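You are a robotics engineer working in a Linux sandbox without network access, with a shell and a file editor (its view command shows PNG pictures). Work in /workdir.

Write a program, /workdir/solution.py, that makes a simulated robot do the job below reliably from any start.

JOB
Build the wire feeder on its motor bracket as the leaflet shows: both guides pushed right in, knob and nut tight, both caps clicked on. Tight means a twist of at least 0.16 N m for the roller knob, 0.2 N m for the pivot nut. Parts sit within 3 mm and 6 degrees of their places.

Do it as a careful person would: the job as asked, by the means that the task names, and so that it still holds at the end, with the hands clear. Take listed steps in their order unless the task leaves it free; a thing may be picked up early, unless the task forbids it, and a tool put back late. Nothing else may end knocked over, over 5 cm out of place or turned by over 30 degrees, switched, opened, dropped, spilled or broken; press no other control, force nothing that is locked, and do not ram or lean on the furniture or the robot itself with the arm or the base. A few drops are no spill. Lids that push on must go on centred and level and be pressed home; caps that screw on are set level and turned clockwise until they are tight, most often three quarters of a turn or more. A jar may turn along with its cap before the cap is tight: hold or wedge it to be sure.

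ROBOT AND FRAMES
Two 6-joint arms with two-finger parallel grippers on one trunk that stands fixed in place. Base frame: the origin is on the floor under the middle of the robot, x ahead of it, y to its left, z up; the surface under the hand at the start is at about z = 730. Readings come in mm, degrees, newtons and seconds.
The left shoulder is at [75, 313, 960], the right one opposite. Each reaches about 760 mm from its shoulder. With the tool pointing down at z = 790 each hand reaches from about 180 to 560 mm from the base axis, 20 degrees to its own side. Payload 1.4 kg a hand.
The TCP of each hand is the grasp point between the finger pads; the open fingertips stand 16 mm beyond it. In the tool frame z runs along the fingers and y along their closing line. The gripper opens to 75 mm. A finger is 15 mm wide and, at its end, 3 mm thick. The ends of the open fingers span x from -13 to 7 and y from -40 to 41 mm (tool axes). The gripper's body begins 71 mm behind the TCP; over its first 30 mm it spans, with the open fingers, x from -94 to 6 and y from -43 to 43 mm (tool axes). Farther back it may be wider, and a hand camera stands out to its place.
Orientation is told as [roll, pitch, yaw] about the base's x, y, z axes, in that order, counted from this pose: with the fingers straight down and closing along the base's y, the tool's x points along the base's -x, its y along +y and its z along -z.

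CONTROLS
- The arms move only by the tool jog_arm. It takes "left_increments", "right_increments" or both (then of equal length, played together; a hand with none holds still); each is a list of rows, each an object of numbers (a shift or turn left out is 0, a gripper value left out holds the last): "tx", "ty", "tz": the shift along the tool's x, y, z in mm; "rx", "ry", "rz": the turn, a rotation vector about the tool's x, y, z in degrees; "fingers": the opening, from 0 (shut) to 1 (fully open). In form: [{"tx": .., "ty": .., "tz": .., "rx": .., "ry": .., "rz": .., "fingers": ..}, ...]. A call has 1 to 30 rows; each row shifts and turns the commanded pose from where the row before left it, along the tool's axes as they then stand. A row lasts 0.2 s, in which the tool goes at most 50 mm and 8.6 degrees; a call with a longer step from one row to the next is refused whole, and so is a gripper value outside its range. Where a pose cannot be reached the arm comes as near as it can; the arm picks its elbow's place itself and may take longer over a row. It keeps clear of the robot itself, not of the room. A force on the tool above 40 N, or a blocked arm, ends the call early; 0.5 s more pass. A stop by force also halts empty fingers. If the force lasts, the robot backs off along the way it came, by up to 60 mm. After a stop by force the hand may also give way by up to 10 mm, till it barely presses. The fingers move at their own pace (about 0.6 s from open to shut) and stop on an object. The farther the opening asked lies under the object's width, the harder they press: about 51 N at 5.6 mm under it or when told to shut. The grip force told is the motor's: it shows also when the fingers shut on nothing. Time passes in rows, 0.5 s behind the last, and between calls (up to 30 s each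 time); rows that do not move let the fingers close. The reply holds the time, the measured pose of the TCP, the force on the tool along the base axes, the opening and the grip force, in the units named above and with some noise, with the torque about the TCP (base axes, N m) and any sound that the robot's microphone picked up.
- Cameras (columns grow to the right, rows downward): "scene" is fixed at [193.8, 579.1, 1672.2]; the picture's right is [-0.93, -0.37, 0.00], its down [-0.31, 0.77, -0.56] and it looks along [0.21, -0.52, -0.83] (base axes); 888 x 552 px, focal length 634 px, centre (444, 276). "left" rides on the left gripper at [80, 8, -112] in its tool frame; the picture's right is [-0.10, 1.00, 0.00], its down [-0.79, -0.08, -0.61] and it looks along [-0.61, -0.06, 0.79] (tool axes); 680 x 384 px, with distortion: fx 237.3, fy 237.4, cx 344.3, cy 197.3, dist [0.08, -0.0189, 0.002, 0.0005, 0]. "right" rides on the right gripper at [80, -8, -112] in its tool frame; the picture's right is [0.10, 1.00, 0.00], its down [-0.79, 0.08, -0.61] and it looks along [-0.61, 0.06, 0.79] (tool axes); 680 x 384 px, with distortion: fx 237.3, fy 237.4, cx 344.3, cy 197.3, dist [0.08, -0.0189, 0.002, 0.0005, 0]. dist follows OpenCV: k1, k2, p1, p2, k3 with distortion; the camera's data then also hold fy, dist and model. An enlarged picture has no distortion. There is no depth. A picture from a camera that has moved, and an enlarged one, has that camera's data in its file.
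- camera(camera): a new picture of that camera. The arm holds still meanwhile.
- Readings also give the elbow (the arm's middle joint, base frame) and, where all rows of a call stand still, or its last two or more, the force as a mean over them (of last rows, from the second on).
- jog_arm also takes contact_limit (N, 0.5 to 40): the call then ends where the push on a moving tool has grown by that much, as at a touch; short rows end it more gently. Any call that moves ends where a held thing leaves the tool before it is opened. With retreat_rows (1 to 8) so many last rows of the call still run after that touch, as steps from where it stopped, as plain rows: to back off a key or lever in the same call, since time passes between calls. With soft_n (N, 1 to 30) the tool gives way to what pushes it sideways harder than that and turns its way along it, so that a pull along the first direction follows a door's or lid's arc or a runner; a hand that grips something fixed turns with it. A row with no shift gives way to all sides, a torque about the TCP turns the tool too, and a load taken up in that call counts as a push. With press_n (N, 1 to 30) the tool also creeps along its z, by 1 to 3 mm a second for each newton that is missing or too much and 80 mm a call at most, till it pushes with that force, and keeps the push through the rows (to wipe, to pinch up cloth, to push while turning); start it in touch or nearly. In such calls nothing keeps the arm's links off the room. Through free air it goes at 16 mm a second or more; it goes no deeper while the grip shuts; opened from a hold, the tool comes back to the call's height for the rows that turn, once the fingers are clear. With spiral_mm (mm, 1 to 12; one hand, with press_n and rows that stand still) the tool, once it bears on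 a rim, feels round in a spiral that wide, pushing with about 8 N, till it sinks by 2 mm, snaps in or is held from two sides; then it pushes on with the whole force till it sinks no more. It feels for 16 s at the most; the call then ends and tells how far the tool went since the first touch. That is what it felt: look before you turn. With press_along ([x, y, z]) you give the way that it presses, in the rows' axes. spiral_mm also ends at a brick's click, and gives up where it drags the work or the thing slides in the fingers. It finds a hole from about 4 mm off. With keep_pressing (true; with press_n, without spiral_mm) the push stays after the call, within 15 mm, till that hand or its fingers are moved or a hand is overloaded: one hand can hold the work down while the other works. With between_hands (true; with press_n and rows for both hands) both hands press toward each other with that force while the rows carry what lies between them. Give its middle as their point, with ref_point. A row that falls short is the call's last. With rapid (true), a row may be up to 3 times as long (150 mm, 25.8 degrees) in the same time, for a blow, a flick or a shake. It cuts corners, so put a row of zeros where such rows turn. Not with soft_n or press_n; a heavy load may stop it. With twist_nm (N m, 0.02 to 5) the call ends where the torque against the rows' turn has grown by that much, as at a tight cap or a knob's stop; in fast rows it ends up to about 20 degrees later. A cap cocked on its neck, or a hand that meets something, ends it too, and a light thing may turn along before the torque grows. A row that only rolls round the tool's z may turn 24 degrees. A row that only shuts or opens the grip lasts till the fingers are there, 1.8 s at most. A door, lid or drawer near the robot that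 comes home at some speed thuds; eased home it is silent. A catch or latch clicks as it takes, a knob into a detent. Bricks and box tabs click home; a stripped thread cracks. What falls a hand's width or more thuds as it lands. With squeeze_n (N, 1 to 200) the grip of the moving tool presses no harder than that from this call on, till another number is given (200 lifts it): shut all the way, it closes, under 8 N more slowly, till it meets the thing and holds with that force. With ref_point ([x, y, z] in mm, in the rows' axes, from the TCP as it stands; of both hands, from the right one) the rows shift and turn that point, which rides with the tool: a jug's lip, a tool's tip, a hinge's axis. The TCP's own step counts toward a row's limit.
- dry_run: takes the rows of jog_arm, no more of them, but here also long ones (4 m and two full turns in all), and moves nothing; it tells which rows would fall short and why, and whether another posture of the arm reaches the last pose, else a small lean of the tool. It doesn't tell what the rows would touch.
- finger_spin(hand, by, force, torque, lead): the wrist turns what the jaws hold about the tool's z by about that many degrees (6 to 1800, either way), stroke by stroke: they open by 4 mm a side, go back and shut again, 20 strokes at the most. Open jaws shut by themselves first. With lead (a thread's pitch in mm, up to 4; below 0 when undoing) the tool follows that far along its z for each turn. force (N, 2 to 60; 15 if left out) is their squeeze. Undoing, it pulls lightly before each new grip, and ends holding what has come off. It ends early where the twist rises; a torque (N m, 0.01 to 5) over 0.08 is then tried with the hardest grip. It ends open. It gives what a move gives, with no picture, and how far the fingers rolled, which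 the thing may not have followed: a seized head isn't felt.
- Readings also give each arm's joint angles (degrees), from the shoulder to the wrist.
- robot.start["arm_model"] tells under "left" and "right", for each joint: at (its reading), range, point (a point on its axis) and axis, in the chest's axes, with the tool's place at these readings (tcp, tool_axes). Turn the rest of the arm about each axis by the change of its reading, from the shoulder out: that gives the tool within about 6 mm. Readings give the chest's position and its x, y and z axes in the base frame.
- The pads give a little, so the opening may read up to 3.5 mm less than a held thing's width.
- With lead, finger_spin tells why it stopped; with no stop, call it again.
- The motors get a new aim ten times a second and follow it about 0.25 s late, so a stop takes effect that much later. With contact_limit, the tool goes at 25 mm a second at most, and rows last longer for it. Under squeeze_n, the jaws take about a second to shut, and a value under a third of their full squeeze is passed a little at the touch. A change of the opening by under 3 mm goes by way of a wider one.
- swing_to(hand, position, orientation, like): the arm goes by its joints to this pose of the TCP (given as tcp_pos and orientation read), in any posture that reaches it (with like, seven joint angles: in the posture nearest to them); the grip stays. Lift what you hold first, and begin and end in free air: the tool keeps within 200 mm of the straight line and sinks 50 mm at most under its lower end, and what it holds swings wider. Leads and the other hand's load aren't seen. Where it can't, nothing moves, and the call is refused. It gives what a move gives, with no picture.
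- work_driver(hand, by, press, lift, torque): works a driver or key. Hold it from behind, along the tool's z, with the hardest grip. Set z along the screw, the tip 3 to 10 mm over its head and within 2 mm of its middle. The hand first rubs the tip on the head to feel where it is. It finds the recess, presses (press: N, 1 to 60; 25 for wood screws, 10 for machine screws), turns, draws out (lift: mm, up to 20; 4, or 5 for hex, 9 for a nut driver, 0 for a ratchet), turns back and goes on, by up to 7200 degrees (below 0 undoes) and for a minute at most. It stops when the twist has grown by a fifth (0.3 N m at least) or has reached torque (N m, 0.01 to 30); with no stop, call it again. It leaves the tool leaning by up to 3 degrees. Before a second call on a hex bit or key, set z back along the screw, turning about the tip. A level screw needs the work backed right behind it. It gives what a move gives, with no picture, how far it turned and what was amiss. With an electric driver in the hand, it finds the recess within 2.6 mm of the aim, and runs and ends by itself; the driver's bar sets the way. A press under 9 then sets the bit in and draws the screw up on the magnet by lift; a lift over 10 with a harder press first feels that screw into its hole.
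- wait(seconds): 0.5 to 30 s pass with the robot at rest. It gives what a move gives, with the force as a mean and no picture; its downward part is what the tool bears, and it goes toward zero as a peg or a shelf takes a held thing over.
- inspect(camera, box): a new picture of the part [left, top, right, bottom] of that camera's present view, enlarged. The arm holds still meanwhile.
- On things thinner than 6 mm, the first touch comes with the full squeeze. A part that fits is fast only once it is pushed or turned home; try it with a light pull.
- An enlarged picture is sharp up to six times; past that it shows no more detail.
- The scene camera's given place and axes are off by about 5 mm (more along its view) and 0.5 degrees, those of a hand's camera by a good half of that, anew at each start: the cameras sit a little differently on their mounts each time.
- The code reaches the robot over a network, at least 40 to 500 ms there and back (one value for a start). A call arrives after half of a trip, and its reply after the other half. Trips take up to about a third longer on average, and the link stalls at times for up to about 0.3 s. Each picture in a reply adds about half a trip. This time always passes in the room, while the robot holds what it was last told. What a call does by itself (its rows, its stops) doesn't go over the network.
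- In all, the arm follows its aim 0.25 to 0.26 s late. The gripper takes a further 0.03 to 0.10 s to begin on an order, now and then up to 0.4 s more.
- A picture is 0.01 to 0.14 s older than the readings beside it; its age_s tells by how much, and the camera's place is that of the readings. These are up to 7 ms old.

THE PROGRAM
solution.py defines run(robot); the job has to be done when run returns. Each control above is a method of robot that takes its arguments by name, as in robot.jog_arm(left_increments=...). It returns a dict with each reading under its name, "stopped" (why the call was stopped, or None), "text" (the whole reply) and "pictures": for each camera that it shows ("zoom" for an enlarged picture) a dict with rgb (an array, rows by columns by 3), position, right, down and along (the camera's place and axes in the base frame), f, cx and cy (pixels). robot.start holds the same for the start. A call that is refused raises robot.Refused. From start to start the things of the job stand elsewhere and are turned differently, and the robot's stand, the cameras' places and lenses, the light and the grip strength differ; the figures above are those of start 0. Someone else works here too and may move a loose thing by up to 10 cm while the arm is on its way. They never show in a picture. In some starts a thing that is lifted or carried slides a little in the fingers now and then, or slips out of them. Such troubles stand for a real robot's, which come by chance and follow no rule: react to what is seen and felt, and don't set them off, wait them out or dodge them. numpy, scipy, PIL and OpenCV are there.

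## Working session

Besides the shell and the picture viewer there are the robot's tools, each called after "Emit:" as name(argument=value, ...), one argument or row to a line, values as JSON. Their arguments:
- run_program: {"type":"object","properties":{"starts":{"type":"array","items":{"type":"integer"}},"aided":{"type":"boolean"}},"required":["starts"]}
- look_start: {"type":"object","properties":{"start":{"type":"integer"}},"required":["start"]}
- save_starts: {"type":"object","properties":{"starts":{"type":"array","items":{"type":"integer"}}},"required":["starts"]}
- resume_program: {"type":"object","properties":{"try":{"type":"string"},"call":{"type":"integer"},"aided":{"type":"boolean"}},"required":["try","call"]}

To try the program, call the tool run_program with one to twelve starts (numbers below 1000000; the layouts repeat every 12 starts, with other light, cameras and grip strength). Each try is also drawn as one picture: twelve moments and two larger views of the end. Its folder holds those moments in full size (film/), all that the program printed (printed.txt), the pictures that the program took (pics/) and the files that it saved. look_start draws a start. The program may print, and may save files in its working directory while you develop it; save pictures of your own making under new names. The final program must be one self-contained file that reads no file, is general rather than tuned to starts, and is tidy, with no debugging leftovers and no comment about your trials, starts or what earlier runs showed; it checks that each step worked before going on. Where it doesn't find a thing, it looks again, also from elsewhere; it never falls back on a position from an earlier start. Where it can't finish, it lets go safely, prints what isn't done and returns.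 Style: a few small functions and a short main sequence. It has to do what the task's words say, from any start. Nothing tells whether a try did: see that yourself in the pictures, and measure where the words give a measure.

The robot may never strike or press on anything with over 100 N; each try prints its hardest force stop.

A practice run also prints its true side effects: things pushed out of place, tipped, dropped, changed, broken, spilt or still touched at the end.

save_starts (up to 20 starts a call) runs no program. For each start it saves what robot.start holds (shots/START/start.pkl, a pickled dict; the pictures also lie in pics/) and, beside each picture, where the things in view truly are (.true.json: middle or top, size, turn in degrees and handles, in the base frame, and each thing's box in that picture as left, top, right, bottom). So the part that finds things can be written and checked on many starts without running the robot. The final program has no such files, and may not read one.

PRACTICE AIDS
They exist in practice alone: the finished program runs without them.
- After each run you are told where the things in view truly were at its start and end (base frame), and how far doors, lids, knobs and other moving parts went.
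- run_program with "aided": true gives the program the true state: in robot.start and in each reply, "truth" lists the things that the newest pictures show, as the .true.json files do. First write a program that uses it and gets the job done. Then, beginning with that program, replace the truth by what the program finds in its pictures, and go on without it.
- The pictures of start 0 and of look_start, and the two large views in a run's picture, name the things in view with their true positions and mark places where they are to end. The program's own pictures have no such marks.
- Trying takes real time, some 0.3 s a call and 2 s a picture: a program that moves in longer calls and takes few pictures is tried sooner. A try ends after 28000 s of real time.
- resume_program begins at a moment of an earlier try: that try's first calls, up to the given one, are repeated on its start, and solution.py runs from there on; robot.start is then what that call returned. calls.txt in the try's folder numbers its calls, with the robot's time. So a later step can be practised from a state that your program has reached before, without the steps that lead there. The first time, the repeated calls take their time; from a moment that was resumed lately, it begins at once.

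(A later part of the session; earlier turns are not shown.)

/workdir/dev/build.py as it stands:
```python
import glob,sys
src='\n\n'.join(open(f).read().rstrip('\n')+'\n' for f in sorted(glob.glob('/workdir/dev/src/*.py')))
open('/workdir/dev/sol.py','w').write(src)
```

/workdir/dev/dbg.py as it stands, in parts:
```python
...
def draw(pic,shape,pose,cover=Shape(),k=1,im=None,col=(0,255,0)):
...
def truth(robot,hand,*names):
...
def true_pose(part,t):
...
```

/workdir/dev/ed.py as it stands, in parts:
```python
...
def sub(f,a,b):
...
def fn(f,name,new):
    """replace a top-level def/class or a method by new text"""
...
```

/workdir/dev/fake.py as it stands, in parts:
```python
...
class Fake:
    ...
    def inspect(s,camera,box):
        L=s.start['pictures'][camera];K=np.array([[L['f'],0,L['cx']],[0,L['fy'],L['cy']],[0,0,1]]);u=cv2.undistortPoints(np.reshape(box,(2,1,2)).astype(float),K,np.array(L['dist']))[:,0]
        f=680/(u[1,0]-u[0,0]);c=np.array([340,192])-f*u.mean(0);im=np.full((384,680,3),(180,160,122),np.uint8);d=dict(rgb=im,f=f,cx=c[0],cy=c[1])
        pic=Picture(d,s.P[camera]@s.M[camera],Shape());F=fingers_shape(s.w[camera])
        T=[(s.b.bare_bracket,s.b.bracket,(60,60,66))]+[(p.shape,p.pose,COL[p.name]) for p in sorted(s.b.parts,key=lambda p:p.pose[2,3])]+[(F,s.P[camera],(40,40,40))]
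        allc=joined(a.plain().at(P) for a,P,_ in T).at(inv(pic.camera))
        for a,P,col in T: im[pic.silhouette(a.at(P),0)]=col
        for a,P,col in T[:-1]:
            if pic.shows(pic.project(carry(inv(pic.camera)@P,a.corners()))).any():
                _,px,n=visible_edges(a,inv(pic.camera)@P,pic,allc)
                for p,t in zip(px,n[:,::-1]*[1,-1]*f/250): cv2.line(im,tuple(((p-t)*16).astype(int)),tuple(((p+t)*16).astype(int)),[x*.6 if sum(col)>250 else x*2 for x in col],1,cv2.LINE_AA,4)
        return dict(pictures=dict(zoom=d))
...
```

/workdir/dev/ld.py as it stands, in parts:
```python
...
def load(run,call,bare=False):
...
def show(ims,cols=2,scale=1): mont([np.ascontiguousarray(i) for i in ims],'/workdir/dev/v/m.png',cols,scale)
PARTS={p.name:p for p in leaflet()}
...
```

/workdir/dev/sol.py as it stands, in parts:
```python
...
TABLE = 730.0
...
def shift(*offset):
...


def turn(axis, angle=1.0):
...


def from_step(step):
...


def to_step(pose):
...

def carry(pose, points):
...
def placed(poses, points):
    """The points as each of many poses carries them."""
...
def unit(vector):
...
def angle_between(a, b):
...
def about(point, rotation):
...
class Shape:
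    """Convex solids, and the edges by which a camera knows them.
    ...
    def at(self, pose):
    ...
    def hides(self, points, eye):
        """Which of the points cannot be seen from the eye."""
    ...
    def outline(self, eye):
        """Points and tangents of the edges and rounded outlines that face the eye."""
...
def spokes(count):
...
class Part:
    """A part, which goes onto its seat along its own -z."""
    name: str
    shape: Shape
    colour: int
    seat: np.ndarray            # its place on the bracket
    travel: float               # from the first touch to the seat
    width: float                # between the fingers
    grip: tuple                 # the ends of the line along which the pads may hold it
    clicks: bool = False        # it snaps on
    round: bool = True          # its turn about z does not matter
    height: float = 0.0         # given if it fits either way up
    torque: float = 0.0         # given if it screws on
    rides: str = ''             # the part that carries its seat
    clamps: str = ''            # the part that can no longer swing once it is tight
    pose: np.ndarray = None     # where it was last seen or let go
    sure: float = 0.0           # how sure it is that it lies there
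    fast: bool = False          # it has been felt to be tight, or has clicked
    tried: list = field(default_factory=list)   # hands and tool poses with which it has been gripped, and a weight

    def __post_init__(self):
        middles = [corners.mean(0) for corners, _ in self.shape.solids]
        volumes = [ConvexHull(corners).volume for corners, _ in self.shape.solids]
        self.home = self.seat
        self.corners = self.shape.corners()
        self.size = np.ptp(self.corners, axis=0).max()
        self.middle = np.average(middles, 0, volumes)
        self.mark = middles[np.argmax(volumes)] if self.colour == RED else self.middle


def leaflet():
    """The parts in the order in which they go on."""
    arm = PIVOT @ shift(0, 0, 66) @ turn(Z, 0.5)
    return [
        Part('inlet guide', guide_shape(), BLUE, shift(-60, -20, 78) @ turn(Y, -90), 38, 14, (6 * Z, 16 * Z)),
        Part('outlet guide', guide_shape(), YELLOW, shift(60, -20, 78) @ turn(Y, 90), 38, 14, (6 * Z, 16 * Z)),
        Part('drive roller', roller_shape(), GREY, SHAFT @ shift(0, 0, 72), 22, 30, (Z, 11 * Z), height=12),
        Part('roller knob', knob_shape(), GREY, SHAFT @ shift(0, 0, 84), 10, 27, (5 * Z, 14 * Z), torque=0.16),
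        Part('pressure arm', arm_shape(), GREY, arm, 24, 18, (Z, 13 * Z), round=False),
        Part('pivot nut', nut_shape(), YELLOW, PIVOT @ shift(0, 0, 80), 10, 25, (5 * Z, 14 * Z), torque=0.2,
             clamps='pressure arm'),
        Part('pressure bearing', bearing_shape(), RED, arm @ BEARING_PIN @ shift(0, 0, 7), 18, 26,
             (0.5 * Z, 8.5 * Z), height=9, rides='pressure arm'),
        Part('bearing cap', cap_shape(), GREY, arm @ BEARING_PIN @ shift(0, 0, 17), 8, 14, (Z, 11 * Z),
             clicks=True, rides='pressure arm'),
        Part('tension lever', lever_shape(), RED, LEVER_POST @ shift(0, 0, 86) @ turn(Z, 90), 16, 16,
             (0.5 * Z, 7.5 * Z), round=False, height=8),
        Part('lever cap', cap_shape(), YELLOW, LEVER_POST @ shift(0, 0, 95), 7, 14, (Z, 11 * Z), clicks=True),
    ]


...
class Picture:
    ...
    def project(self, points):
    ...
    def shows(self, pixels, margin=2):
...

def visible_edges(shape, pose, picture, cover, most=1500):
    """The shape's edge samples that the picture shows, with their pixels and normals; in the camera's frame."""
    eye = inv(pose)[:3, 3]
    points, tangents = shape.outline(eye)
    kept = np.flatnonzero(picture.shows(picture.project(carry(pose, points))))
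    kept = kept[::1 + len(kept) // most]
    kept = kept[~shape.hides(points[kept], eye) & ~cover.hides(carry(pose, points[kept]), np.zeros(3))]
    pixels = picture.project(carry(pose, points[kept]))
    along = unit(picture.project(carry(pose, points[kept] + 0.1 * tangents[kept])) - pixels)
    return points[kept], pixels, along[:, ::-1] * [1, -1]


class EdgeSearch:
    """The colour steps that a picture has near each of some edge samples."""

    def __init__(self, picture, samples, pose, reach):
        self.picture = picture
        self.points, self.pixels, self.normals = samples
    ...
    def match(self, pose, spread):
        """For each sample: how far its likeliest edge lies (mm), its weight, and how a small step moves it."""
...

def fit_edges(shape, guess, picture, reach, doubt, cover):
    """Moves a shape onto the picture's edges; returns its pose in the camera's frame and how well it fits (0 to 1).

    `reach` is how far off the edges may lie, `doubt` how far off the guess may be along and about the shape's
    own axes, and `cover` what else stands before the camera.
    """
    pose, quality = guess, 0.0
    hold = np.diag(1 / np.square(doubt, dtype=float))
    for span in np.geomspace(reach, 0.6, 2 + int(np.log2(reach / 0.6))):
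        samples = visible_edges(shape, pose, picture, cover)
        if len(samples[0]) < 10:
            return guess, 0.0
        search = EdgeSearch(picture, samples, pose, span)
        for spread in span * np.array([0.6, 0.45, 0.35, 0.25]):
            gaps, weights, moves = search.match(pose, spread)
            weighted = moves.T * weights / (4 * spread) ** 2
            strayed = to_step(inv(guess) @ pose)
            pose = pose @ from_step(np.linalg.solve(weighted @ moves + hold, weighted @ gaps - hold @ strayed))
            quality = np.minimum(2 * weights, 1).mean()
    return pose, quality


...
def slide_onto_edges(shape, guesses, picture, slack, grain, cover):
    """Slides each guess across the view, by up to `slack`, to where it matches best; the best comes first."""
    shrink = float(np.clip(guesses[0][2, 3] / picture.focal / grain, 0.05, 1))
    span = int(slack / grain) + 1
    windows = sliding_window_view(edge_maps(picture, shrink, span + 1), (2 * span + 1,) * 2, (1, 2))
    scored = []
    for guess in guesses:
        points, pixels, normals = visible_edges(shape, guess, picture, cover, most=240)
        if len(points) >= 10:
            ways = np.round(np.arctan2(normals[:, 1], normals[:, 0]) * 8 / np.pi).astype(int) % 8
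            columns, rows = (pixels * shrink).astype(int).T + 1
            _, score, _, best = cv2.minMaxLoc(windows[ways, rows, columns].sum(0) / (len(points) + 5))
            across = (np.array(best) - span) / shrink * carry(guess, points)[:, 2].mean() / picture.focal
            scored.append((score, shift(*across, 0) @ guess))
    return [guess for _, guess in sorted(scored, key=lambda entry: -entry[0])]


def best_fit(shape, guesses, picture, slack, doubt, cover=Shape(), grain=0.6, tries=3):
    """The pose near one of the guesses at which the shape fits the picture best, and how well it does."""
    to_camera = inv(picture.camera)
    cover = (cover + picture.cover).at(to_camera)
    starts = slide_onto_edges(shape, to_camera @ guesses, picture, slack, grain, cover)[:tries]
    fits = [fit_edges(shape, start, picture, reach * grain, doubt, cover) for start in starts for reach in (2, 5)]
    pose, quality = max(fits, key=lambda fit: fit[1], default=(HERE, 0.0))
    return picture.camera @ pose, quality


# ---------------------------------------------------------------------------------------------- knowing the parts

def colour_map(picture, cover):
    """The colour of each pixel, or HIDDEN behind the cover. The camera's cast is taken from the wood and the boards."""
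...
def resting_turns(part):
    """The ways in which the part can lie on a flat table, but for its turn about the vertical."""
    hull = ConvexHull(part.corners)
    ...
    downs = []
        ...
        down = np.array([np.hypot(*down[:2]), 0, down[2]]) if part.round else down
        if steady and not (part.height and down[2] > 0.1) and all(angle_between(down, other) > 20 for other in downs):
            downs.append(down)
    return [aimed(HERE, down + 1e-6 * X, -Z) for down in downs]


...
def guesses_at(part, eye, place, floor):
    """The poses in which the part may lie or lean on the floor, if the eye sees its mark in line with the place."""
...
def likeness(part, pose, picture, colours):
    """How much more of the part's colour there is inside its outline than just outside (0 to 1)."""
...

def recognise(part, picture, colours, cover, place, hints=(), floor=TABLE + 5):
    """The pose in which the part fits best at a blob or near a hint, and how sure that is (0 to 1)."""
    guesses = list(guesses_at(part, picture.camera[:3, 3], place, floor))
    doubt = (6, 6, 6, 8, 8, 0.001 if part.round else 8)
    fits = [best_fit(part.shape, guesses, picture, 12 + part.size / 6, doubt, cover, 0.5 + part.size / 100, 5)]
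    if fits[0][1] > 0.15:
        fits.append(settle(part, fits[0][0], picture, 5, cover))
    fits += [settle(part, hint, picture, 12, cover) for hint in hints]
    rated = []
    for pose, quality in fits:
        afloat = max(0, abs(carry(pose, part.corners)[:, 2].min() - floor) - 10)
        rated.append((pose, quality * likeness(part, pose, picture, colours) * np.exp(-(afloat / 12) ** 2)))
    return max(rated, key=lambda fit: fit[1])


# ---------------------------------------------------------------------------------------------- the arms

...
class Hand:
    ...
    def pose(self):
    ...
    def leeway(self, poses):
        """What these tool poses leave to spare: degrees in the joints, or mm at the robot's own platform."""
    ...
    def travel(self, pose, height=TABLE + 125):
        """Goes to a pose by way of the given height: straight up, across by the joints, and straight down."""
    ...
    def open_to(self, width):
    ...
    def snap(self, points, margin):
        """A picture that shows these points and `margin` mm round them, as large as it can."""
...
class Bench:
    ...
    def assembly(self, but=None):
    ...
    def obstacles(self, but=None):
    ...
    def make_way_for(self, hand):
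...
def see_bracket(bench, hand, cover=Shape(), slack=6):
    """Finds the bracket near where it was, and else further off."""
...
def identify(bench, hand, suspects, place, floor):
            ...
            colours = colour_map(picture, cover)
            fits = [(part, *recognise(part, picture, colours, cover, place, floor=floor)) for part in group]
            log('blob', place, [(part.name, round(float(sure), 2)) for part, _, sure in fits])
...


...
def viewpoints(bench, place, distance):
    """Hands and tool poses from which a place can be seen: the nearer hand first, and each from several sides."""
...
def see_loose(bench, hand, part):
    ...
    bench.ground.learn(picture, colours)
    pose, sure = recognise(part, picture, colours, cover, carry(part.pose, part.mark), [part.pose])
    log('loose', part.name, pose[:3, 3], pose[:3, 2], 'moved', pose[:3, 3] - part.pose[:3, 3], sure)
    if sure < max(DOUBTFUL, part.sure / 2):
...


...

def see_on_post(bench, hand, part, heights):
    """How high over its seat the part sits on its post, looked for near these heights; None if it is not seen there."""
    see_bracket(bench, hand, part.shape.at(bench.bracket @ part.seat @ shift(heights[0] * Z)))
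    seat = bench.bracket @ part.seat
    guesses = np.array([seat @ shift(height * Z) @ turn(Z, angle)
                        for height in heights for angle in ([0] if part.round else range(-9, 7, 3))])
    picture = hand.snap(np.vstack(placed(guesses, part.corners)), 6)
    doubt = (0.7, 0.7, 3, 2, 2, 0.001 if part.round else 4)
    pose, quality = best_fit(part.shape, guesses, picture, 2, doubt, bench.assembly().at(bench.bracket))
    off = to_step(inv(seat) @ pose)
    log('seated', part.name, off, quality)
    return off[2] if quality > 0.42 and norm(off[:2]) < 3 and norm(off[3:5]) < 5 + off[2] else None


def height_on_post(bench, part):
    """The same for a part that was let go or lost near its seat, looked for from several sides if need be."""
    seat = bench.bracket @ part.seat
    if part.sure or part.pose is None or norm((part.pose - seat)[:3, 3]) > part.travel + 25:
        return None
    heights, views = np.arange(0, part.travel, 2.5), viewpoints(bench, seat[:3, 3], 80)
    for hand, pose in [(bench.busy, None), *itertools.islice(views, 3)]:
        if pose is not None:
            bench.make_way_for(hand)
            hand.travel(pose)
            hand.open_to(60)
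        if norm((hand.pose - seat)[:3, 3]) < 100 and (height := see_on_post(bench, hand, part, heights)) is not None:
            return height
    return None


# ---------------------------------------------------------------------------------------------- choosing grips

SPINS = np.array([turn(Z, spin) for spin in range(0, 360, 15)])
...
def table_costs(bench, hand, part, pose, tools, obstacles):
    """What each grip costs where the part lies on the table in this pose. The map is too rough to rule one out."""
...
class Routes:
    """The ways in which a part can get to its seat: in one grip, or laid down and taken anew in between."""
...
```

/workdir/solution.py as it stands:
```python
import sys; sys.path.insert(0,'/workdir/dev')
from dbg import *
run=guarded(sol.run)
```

View /workdir/dev/v/m.png

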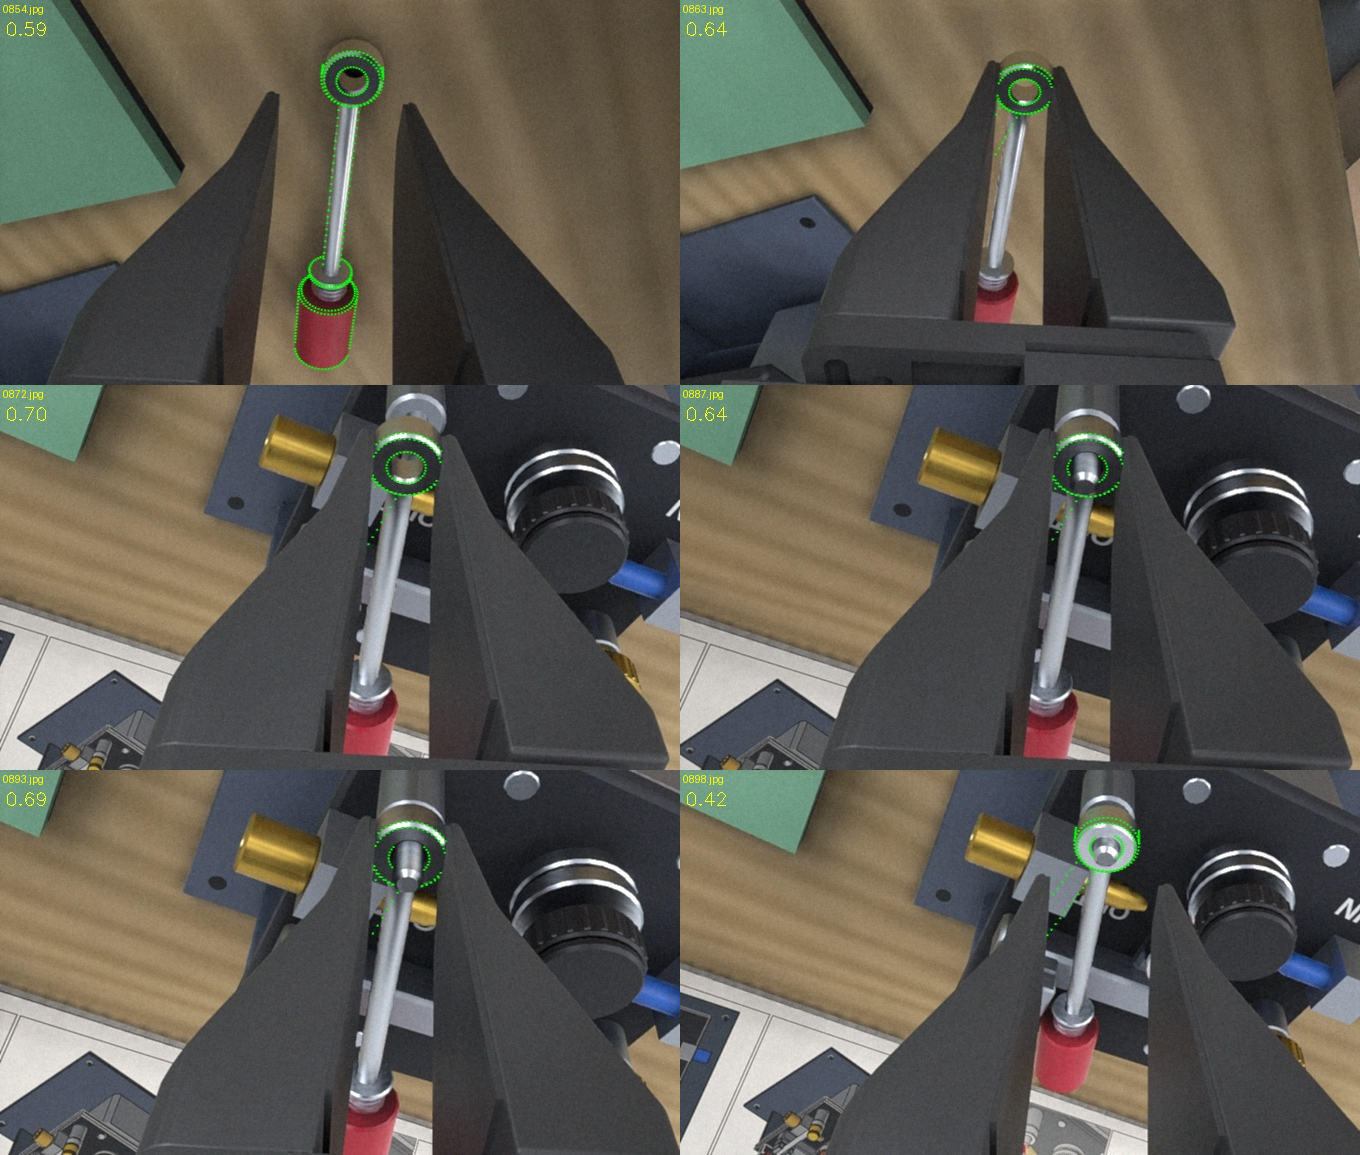

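```bash
cd /workdir/dev && cat ld.py ed.py; cat > q0.py <<'E'
import os;os.chdir('/tmp')
from dbg import *
for c in (774,778,782,786,790,802):
  try: b=pickle.load(gzip.open(f'/workdir/runs/034_start6/ck_{c}.pkl','rb'))[0]
  except Exception: continue
  p=b.parts[8];print(c,p.pose[:3,3],p.pose[:3,2],p.pose[:3,0],p.sure)
print([r[2,:3] for r in resting_turns(p)])
p.pose=true_pose(p,tr.truth(6)[p.name]);print(p.pose)
R=Routes(b,p);h=b.hands[1]
c=table_costs(b,h,p,p.pose,R.tools,b.obstacles(but=p))+R.holds
print(c.min(1));print(c.argmin(1)//6*7.5-180)
print((R.direct+R.holds).min(2))
print(h.leeway(p.pose@R.tools)[:,6*18:6*31:6].round().astype(int))
E
PYTHONPATH=. python3 q0.py
```

```text
from dbg import *
from mont import mont
sol.log=lambda *a:print(*[f'{x:.2f}' if isinstance(x,(float,np.floating)) else x for x in a])
def picfile(run,call):
    d=f'/workdir/runs/{run}'
    calls=[int(l.split()[0]) for l in open(d+'/calls.txt') if 'inspect' in l]
    fs=sorted(glob.glob(d+'/pics/*zoom.png'),key=lambda f:int(f.split('/')[-1].split('_')[0]))
    return fs[calls.index(call)-len(calls)]
def load(run,call,bare=False):
    f=picfile(run,call);j=json.load(open(f[:-3]+'json'));j['rgb']=cv2.imread(f)[...,::-1]
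    D=pickle.load(open(f'/workdir/runs/{run}/fit/{call:04d}.pkl','rb'))
    return Picture(j,D['camera'],Shape(D['cover'].solids[-4:]) if bare else Shape(D['cover'].solids)),D
def show(ims,cols=2,scale=1): mont([np.ascontiguousarray(i) for i in ims],'/workdir/dev/v/m.png',cols,scale)
PARTS={p.name:p for p in leaflet()}
def refine(make,par,obs,fixed=(),iters=5,reach=1.2,doubt=(5,5,5,5,5,5),hold=0.5):
    """obs: list of [pic,world pose]"""
    keys=[k for k in par if k not in fixed]
    for it in range(iters):
        sp=reach*(0.3**(it/max(1,iters-1)))
        S=make(**par);SS=[make(**{**par,k:par[k]+1e-4}) for k in keys]
        H=np.eye(len(keys))*hold;g=np.zeros(len(keys));res=[];keep=[]
        for o in obs:
            pic=o[0];C=inv(pic.camera);pose=C@o[1];eye=inv(pose)[:3,3];P,Tn=S.outline(eye);D=[]
            for s in SS:
                Q=s.outline(eye)[0];D.append((Q-P)/1e-4 if Q.shape==P.shape else P*0)
            D=np.array(D);D[:,np.abs(D).max((0,2))>5]=0
            f=~S.hides(P,eye)&~pic.cover.at(C).hides(carry(pose,P),np.zeros(3))&pic.shows(pic.project(carry(pose,P)))
            if f.sum()<10: continue
            px=pic.project(carry(pose,P[f]));al=unit(pic.project(carry(pose,P[f]+.1*Tn[f]))-px)
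            e=EdgeSearch(pic,(P[f],px,al[:,::-1]*[1,-1]),pose,sp*2);gaps,w,J=e.match(pose,sp*.6)
            J=np.c_[J,np.einsum('ni,kni->nk',J[:,:3],D[:,f])]
            A=(J.T*w)@J;A[:6,:6]+=np.diag(.05/np.square(o[2] if len(o)>2 else doubt));b=(J.T*w)@gaps;res.append((np.sqrt((w*gaps**2).sum()/w.sum()),np.minimum(2*w,1).mean()))
            Ai=inv(A[:6,:6]);H+=A[6:,6:]-A[6:,:6]@Ai@A[:6,6:];g+=b[6:]-A[6:,:6]@Ai@b[:6];keep.append((o,Ai,A[:6,6:],b[:6]))
        d=np.linalg.solve(H,g)
        for o,Ai,C,b in keep: o[1]=o[1]@from_step(Ai@(b-C@d))
        for k,v in zip(keys,d): par[k]+=v
    print('rms,q',np.mean(res,0),' '.join(f'{k}={v:.2f}' for k,v in par.items()))
    return par
import re,inspect
def lines(run): return [(int(m[1]),m[2]) for l in open(f'/workdir/runs/{run}/o.txt') if (m:=re.match(r'\[(\d+)\] (.*)',l))]
def defaults(f): return {k:v.default for k,v in inspect.signature(f).parameters.items()}
BR=bracket_shape()
def pairs(runs,name,hmax):
    """(picture, seat pose, fitted pose) while the part is on its post"""
    out=[]
    for r in runs:
        cur=b=None
        for c,l in lines(r):
            if l.startswith('CHECKPOINT'): cur=[k for k in PARTS if k in l][0]
            if l.startswith('bracket'): b=c
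            if cur and name in cur and (l.startswith('seated') or l.startswith('off ') and float(l.split(']')[1].split()[0])<hmax):
                try: p,D=load(r,b);p2,D2=load(r,b+1)
                except Exception: continue
                T,q=best_fit(BR,[D['T']],p,2,(3,)*6)
                out.append((p2,T@PARTS[cur].seat,D2['T'],r,b+1,l.startswith('seated')))
    return out
import glob
def sub(f,a,b):
    f=glob.glob(f'/workdir/dev/src/{f}*')[0] if '/' not in f else f
    s=open(f).read();assert s.count(a)==1,(f,a,s.count(a));open(f,'w').write(s.replace(a,b))
def fn(f,name,new):
    """replace a top-level def/class or a method by new text"""
    import ast
    f=glob.glob(f'/workdir/dev/src/{f}*')[0];s=open(f).read();L=s.split('\n')
    n=[n for n in ast.walk(ast.parse(s)) if isinstance(n,(ast.FunctionDef,ast.ClassDef)) and n.name==name];assert len(n)==1,name
    n=n[0];a=min([n.lineno]+[d.lineno for d in n.decorator_list])-1
    L[a:n.end_lineno]=new.strip('\n').split('\n') if new else [];open(f,'w').write('\n'.join(L))Traceback (most recent call last):
  File "/workdir/dev/q0.py", line 2, in <module>
    from dbg import *
  File "/workdir/dev/dbg.py", line 4, in <module>
    import numpy as np,cv2
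ModuleNotFoundError: No module named 'cv2'
```

```bash
cd /workdir/dev && python3 q0.py
```

```text
774 [ 621.46 -219.18  727.82] [0.09 0.23 0.97] [-0.98  0.18  0.05] 0
778 [ 621.29 -219.2   730.1 ] [0.1  0.26 0.96] [-0.98  0.18  0.05] 0
782 [ 621.05 -218.9   729.76] [0.1  0.26 0.96] [-0.98  0.18  0.05] 0
786 [ 620.44 -220.2   729.97] [0.18 0.96 0.2 ] [-0.98  0.17  0.09] 0
790 [ 621.54 -218.29  729.84] [0.09 0.25 0.96] [-0.98  0.18  0.05] 0
[array([0.07, 0.01, 1.  ]), array([ 0.02, -0.56,  0.83]), array([0.02, 0.56, 0.83]), array([ 0.01, -0.83,  0.56]), array([0.01, 0.83, 0.56]), array([0.01, 0.98, 0.2 ]), array([ 0.01, -0.98,  0.2 ])]
[[  -0.98   -0.17    0.07  613.17]
 [   0.17   -0.98   -0.01 -214.85]
 [   0.07    0.      1.    730.43]
 [   0.      0.      0.      1.  ]]
[  inf   inf   inf   inf   inf   inf   inf   inf   inf   inf   inf 10.17  8.54  9.49 12.     inf   inf   inf   inf   inf   inf   inf   inf   inf]
[-180.  -180.  -180.  -180.  -180.  -180.  -180.  -180.  -180.  -180.  -180.   -30.   -30.   -30.   -22.5 -180.  -180.  -180.  -180.  -180.  -180.  -180.  -180.  -180. ]
[[  inf   inf 11.95   inf   inf   inf   inf   inf   inf   inf 11.95   inf   inf   inf 12.27 13.55   inf   inf   inf   inf   inf 13.55 12.46   inf]
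 [ 5.43  5.41  5.34 10.48   inf   inf   inf   inf   inf 10.48  5.34  5.41  5.43  5.5   5.49  9.46   inf   inf   inf   inf   inf  9.46  5.49  5.5 ]]
[[-90 -90 -90 -90 -90 -90 -90 -43 -42 -42 -42 -43 -44]
 [-90 -90 -90 -90 -90 -90 -60 -60 -59 -59 -59 -59 -59]
 [-90 -90 -90 -90 -90 -90 -90 -48 -48 -48 -48 -49 -50]
 [-90 -90 -90 -90 -90 -90 -90 -31 -30 -30 -31 -32 -34]
 [-90 -90 -90 -90 -90 -90 -90 -14 -13 -13 -13 -14 -16]
 [-90 -90 -90 -90 -90 -90 -90 -90   3   4   5   5   4]
 [-90 -90 -90 -90 -90 -90 -90 -90 -90 -90 -90 -90 -90]
 [-90 -90 -90 -90 -90 -90 -90 -90 -90 -90 -90 -90 -90]
 [-90 -90 -90 -90 -90 -90 -90 -90 -90 -90 -90 -90 -90]
 [ 19   7 -90 -90 -90 -90 -90 -90 -90 -90 -90 -90 -90]
 [ 43  33  18 -90 -90 -90 -90 -90 -90 -90 -90 -90 -90]
 [ 56  45  30   3 -90 -90 -90 -90 -90 -90 -90 -90 -90]
 [ 59  52  37  13 -90 -90 -90 -90 -90 -90 -90 -90 -90]
 [ 60  54  39  16 -90 -90 -90 -90 -90 -90 -90 -90 -90]
 [ 59  54  39  15 -90 -90 -90 -90 -90 -90 -90 -90 -90]
 [ 57  49  34   9 -90 -90 -90 -90 -90 -90 -90 -90 -90]
 [ 50  39  25 -90 -90 -90 -90 -90 -90 -90 -90 -90 -90]
 [ 33  22   3 -90 -90 -90 -90 -90 -90 -90 -90 -90 -90]
 [-90 -90 -90 -90 -90 -90 -90 -90 -90 -90 -90 -90 -90]
 [-90 -90 -90 -90 -90 -90 -90 -90 -90 -90 -90 -90 -90]
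 [-90 -90 -90 -90 -90 -90 -90 -90 -90 -90 -90 -90 -90]
 [-90 -90 -90 -90 -90 -90 -90 -90 -90   9  11  11  12]
 [-90 -90 -90 -90 -90 -90 -90 -10  -9  -8  -7  -7  -9]
 [-90 -90 -90 -90 -90 -90 -90 -26 -25 -25 -25 -26 -27]]
```

```bash
cd /workdir/dev && cp -r src old/src_034 && python3 - <<'E'
from ed import *
fn('30_','visible_edges','''
def visible_edges(shape, pose, picture, cover, most=1500):
    """The edge samples that the picture shows, their pixels and normals, and the share of the shape that is in view.

    The pose and the cover are given in the camera's frame.
    """
    eye = inv(pose)[:3, 3]
    points, tangents = shape.outline(eye)
    kept = np.flatnonzero(picture.shows(picture.project(carry(pose, points))))
    stride = 1 + len(kept) // most
    kept = kept[::stride][~cover.hides(carry(pose, points[kept[::stride]]), np.zeros(3))]
    share = stride * len(kept) / len(points)
    kept = kept[~shape.hides(points[kept], eye)]
    pixels = picture.project(carry(pose, points[kept]))
    along = unit(picture.project(carry(pose, points[kept] + 0.1 * tangents[kept])) - pixels)
    return points[kept], pixels, along[:, ::-1] * [1, -1], share
''')
fn('30_','fit_edges','''
def fit_edges(shape, guess, picture, reach, doubt, cover):
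    """Moves a shape onto the picture's edges; returns its pose, how well it fits (0 to 1) and the share in view.

    `reach` is how far off the edges may lie, `doubt` how far off the guess may be along and about the shape's
    own axes, and `cover` what else stands before the camera.
    """
    pose = guess
    hold = np.diag(1 / np.square(doubt, dtype=float))
    for span in np.geomspace(reach, 0.6, 2 + int(np.log2(reach / 0.6))):
        *samples, share = visible_edges(shape, pose, picture, cover)
        if len(samples[0]) < 10:
            return guess, 0.0, 1.0
        search = EdgeSearch(picture, samples, pose, span)
        for spread in span * np.array([0.6, 0.45, 0.35, 0.25]):
            gaps, weights, moves = search.match(pose, spread)
            weighted = moves.T * weights / (4 * spread) ** 2
            strayed = to_step(inv(guess) @ pose)
            pose = pose @ from_step(np.linalg.solve(weighted @ moves + hold, weighted @ gaps - hold @ strayed))
    return pose, np.minimum(2 * weights, 1).mean(), share
''')
sub('35_',"points, pixels, normals = visible_edges","points, pixels, normals, share = visible_edges")
sub('35_',"scored.append((score, shift(*across, 0) @ guess))","scored.append((score * share ** 0.5, shift(*across, 0) @ guess))")
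fn('35_','best_fit','''
def best_fit(shape, guesses, picture, slack, doubt, cover=Shape(), grain=0.6, tries=3):
    """The pose near one of the guesses, the likeliest first, at which much of the shape fits well, and how well."""
    to_camera = inv(picture.camera)
    cover, guesses = (cover + picture.cover).at(to_camera), to_camera @ guesses
    starts = slide_onto_edges(shape, guesses, picture, slack, grain, cover)[:tries]
    fits = [fit_edges(shape, start, picture, reach * grain, doubt, cover)
            for start, reach in [*itertools.product(starts, (2, 5)), (guesses[0], 5)]]
    pose, quality, _ = max(fits, key=lambda fit: fit[1] * fit[2] ** 0.5)
    return picture.camera @ pose, quality
''')
sub('37_',"""        if steady and not (part.height and down[2] > 0.1) and all(angle_between(down, other) > 20 for other in downs):
""","""        distinct = not (part.height and down[2] > 0.1) and all(angle_between(down, other) > 20 for other in downs)
        if steady and distinct and (part.round or np.abs(down).max() > 0.88):
""")
fn('37_','settle','''
def looseness(part):
    """How far off a guess at a loose part may be. The lever's eye lies flat, though that is hard to see."""
    return np.array([6, 6, 6, 0.001 if part.height and not part.round else 8, 8, 0.001 if part.round else 5])


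def settle(part, pose, picture, slack, cover):
    """Fits a loose part from the pose and from a few that lean and turn a little otherwise."""
    doubt = looseness(part)
    turns = np.vstack([0 * Z, spokes(8), 1.8 * spokes(8)]) + np.outer([0, -0.8, 0.8], Z)[:, None]
    turns = sorted(np.unique((turns * doubt[3:]).reshape(-1, 3).round(), axis=0), key=norm)
    guesses = [pose @ about(part.middle, turn(axis)) for axis in turns]
    return best_fit(part.shape, guesses, picture, slack, doubt, cover, 0.4 + part.size / 200, 4)
''')
fn('37_','recognise','''
def recognise(part, picture, colours, cover, place, hints=(), floor=TABLE + 5):
    """The pose in which the part fits best at a blob or near a hint, and how sure that is (0 to 1)."""
    guesses = list(guesses_at(part, picture.camera[:3, 3], place, floor))
    fits = [best_fit(part.shape, guesses, picture, 12 + part.size / 6, looseness(part), cover, 0.5 + part.size / 100, 5)]
    if fits[0][1] > 0.15:
        fits.append(settle(part, fits[0][0], picture, 5, cover))
    fits += [settle(part, hint, picture, 12, cover) for hint in hints]
    rated, to_camera = [], inv(picture.camera)
    for pose, quality in fits:
        afloat = max(0, abs(carry(pose, part.corners)[:, 2].min() - floor) - 10)
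        share = visible_edges(part.shape, to_camera @ pose, picture, (cover + picture.cover).at(to_camera))[3]
        sure = quality * min(1, share + 0.3) * likeness(part, pose, picture, colours) * np.exp(-(afloat / 12) ** 2)
        rated.append((pose, sure))
    return max(rated, key=lambda fit: fit[1])
''')
sub('/workdir/dev/fake.py','_,px,n=visible','_,px,n,_=visible')
E
python3 build.py; cat > q1.py <<'E'
from ld import *
for p in PARTS.values(): print(p.name,[r[2,:3].round(2).tolist() for r in resting_turns(p)])
p=PARTS['tension lever'];ims=[]
for run,c in (('034_start1',769),('034_start1',776),('034_start1',815),('034_start1',845),('034_start6',786),('034_start6',805)):
    pic,D=load(run,c);col=colour_map(pic,Shape());place=carry(D['T'],p.mark)
    t=time.time();T,s=recognise(p,pic,col,Shape(),place);print(T[:3,3],T[:3,2],s,time.time()-t);ims.append(draw(pic,p.shape,T))
for c in (862,863):
    pic,D=load('034_start1',c);D0=load('034_start1',862)[1];G=D0['guesses'][0]
    T,q=best_fit(p.shape,[G@turn(Y,t)@turn(Z,a) for t in (0,-6,6) for a in ([0] if c==862 else range(-24,25,3))],pic,D['slack'],D['doubt']);print(to_step(inv(G)@T),q);ims.append(draw(pic,p.shape,T))
show(ims,2,.8)
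E
python3 q1.py
```

```text
inlet guide [[-0.99, 0.0, 0.1]]
outlet guide [[-0.99, 0.0, 0.1]]
drive roller [[-0.0, 0.0, 1.0], [-1.0, 0.0, 0.0]]
roller knob [[-0.0, 0.0, 1.0], [-0.71, 0.0, 0.7], [-1.0, 0.0, 0.0], [-0.0, 0.0, -1.0]]
pressure arm [[-0.0, 0.0, 1.0], [-0.02, -1.0, 0.0], [0.17, -0.1, -0.98]]
pivot nut [[-0.0, 0.0, 1.0], [-0.68, 0.0, 0.73], [-1.0, 0.0, 0.0], [-0.0, 0.0, -1.0]]
pressure bearing [[-0.0, 0.0, 1.0], [-1.0, 0.0, 0.0]]
bearing cap [[-0.0, 0.0, 1.0], [-1.0, 0.0, 0.0], [-0.8, 0.0, -0.6], [-0.0, 0.0, -1.0]]
tension lever [[0.07, 0.01, 1.0], [0.01, 0.98, 0.2], [0.01, -0.98, 0.2]]
lever cap [[-0.0, 0.0, 1.0], [-1.0, 0.0, 0.0], [-0.8, 0.0, -0.6], [-0.0, 0.0, -1.0]]
[ 285.17 -430.97  729.12] [ 0.03 -0.09  1.  ] 0.44972217880038484 0.9339892864227295
[ 285.1  -431.11  731.97] [ 0.02 -0.05  1.  ] 0.4545291617391319 0.9592030048370361
[ 284.98 -430.82  731.81] [ 0.03 -0.08  1.  ] 0.4670399395696248 1.0468790531158447
[ 271.86 -237.35  720.62] [-0.04 -0.1   0.99] 0.550302434935311 1.0581519603729248
[ 620.41 -220.22  730.08] [0.18 0.96 0.19] 0.7206769675130569 1.051309585571289
[ 602.37 -222.51  738.83] [0.25 0.95 0.2 ] 0.17056531682797793 0.7859089374542236
[ 1.74 -0.1  -0.05 -0.33  0.36 -2.83] 0.6337892026730592
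[ 1.86 -0.12 -0.22 -0.33  0.29 -2.87] 0.6167704915122082
```

View /workdir/dev/v/m.png

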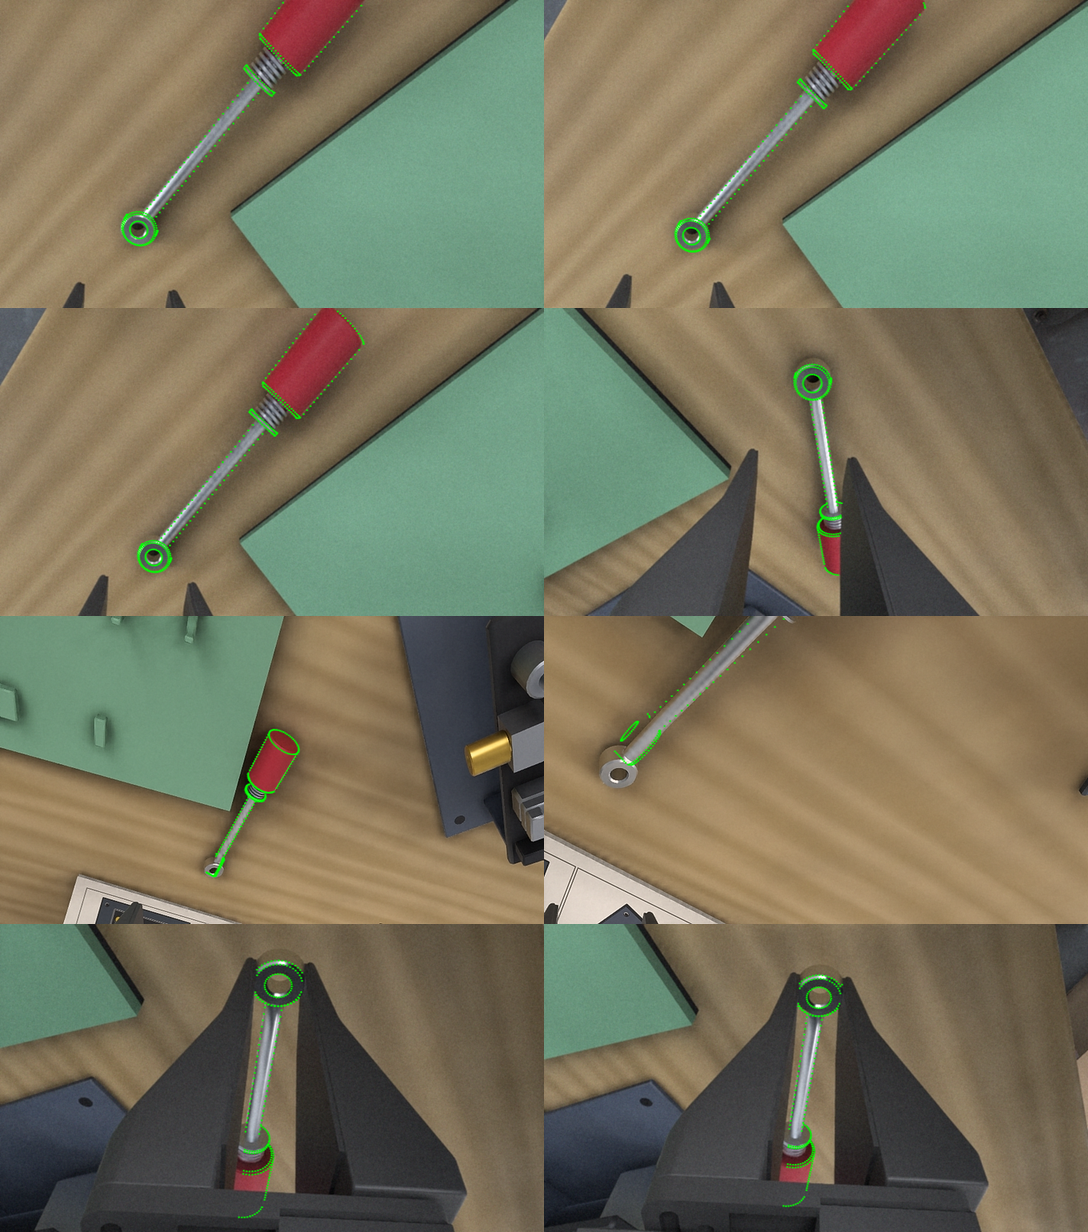

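```bash
cd /workdir/dev && python3 - <<'E'
from ed import *
sub('37_',"""        distinct = not (part.height and down[2] > 0.1) and all(angle_between(down, other) > 20 for other in downs)
        if steady and distinct and (part.round or np.abs(down).max() > 0.88):
""","""        needless = part.height and down[2] > (0.1 if part.round else -0.9)
        if steady and not needless and all(angle_between(down, other) > 20 for other in downs):
""")
fn('55_','see_on_post','''
def see_on_post(bench, hand, part, heights):
    """How high over its seat the part sits on its post, looked for near these heights; None if it is not seen there.

    An arm or lever that has come to lie askew on the bracket counts as a loose part again.
    """
    see_bracket(bench, hand, part.shape.at(bench.bracket @ part.seat @ shift(heights[0] * Z)))
    seat = bench.bracket @ part.seat
    swings = [0] if part.round else sorted(range(-24, 25, 3), key=abs)
    guesses = np.array([seat @ shift(height * Z) @ turn(Z, angle) @ turn(Y, droop)
                        for height in heights for angle in swings for droop in (0, -6, 6)[:len(swings)]])
    picture = hand.snap(np.vstack(placed(guesses, part.corners)), 6)
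    doubt = (0.7, 0.7, 3, 2, 2, 0.001 if part.round else 4)
    pose, quality = best_fit(part.shape, guesses, picture, 2, doubt, bench.assembly().at(bench.bracket))
    off = to_step(inv(seat) @ pose)
    log('seated', part.name, off, quality)
    if quality > 0.42 and norm(off[:2]) < 3 and norm(off[3:5]) < 4 + off[2] and abs(off[5]) < part.play:
        return off[2]
    if quality > 0.42 and not part.round:
        part.pose, part.sure = pose, quality
    return None
''')
fn('55_','height_on_post','''
def height_on_post(bench, part):
    """The same for a part that was let go or lost near its seat, looked for from several sides if need be."""
    seat = bench.bracket @ part.seat
    heights, views = np.arange(0, part.travel, 2.5), viewpoints(bench, carry(seat, part.middle), 80)
    for hand, pose in [(bench.busy, None), *itertools.islice(views, 3)]:
        if part.sure or part.pose is None or norm((part.pose - seat)[:3, 3]) > part.travel + 25:
            break
        if pose is not None:
            bench.make_way_for(hand)
            hand.travel(pose)
        if pose is not None or not part.round:
            hand.open_to(60)
        near = pose is not None or norm((hand.pose - seat)[:3, 3]) < 100
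        if near and (height := see_on_post(bench, hand, part, heights)) is not None:
            return height
    return None
''')
sub('20_',"""    height: float = 0.0         # given""","""    play: float = 9.0           # or else how far that turn may be off when it is put on
    height: float = 0.0         # given""")
sub('20_',"round=False, height=8),","round=False, play=3.5, height=8),")
sub('55_',"""    pose, sure = recognise(part, picture, colours, cover, carry(part.pose, part.mark), [part.pose])
""","""    lowest = carry(part.pose, part.corners)[:, 2].min()
    floor = lowest if lowest > TABLE + 50 else TABLE + 5
    pose, sure = recognise(part, picture, colours, cover, carry(part.pose, part.mark), floor, [part.pose])
""")
sub('37_',"place, hints=(), floor=TABLE + 5):","place, floor, hints=()):")
sub('55_',"place, floor=floor))","place, floor))")
E
python3 build.py
```

```text
(no output)
```

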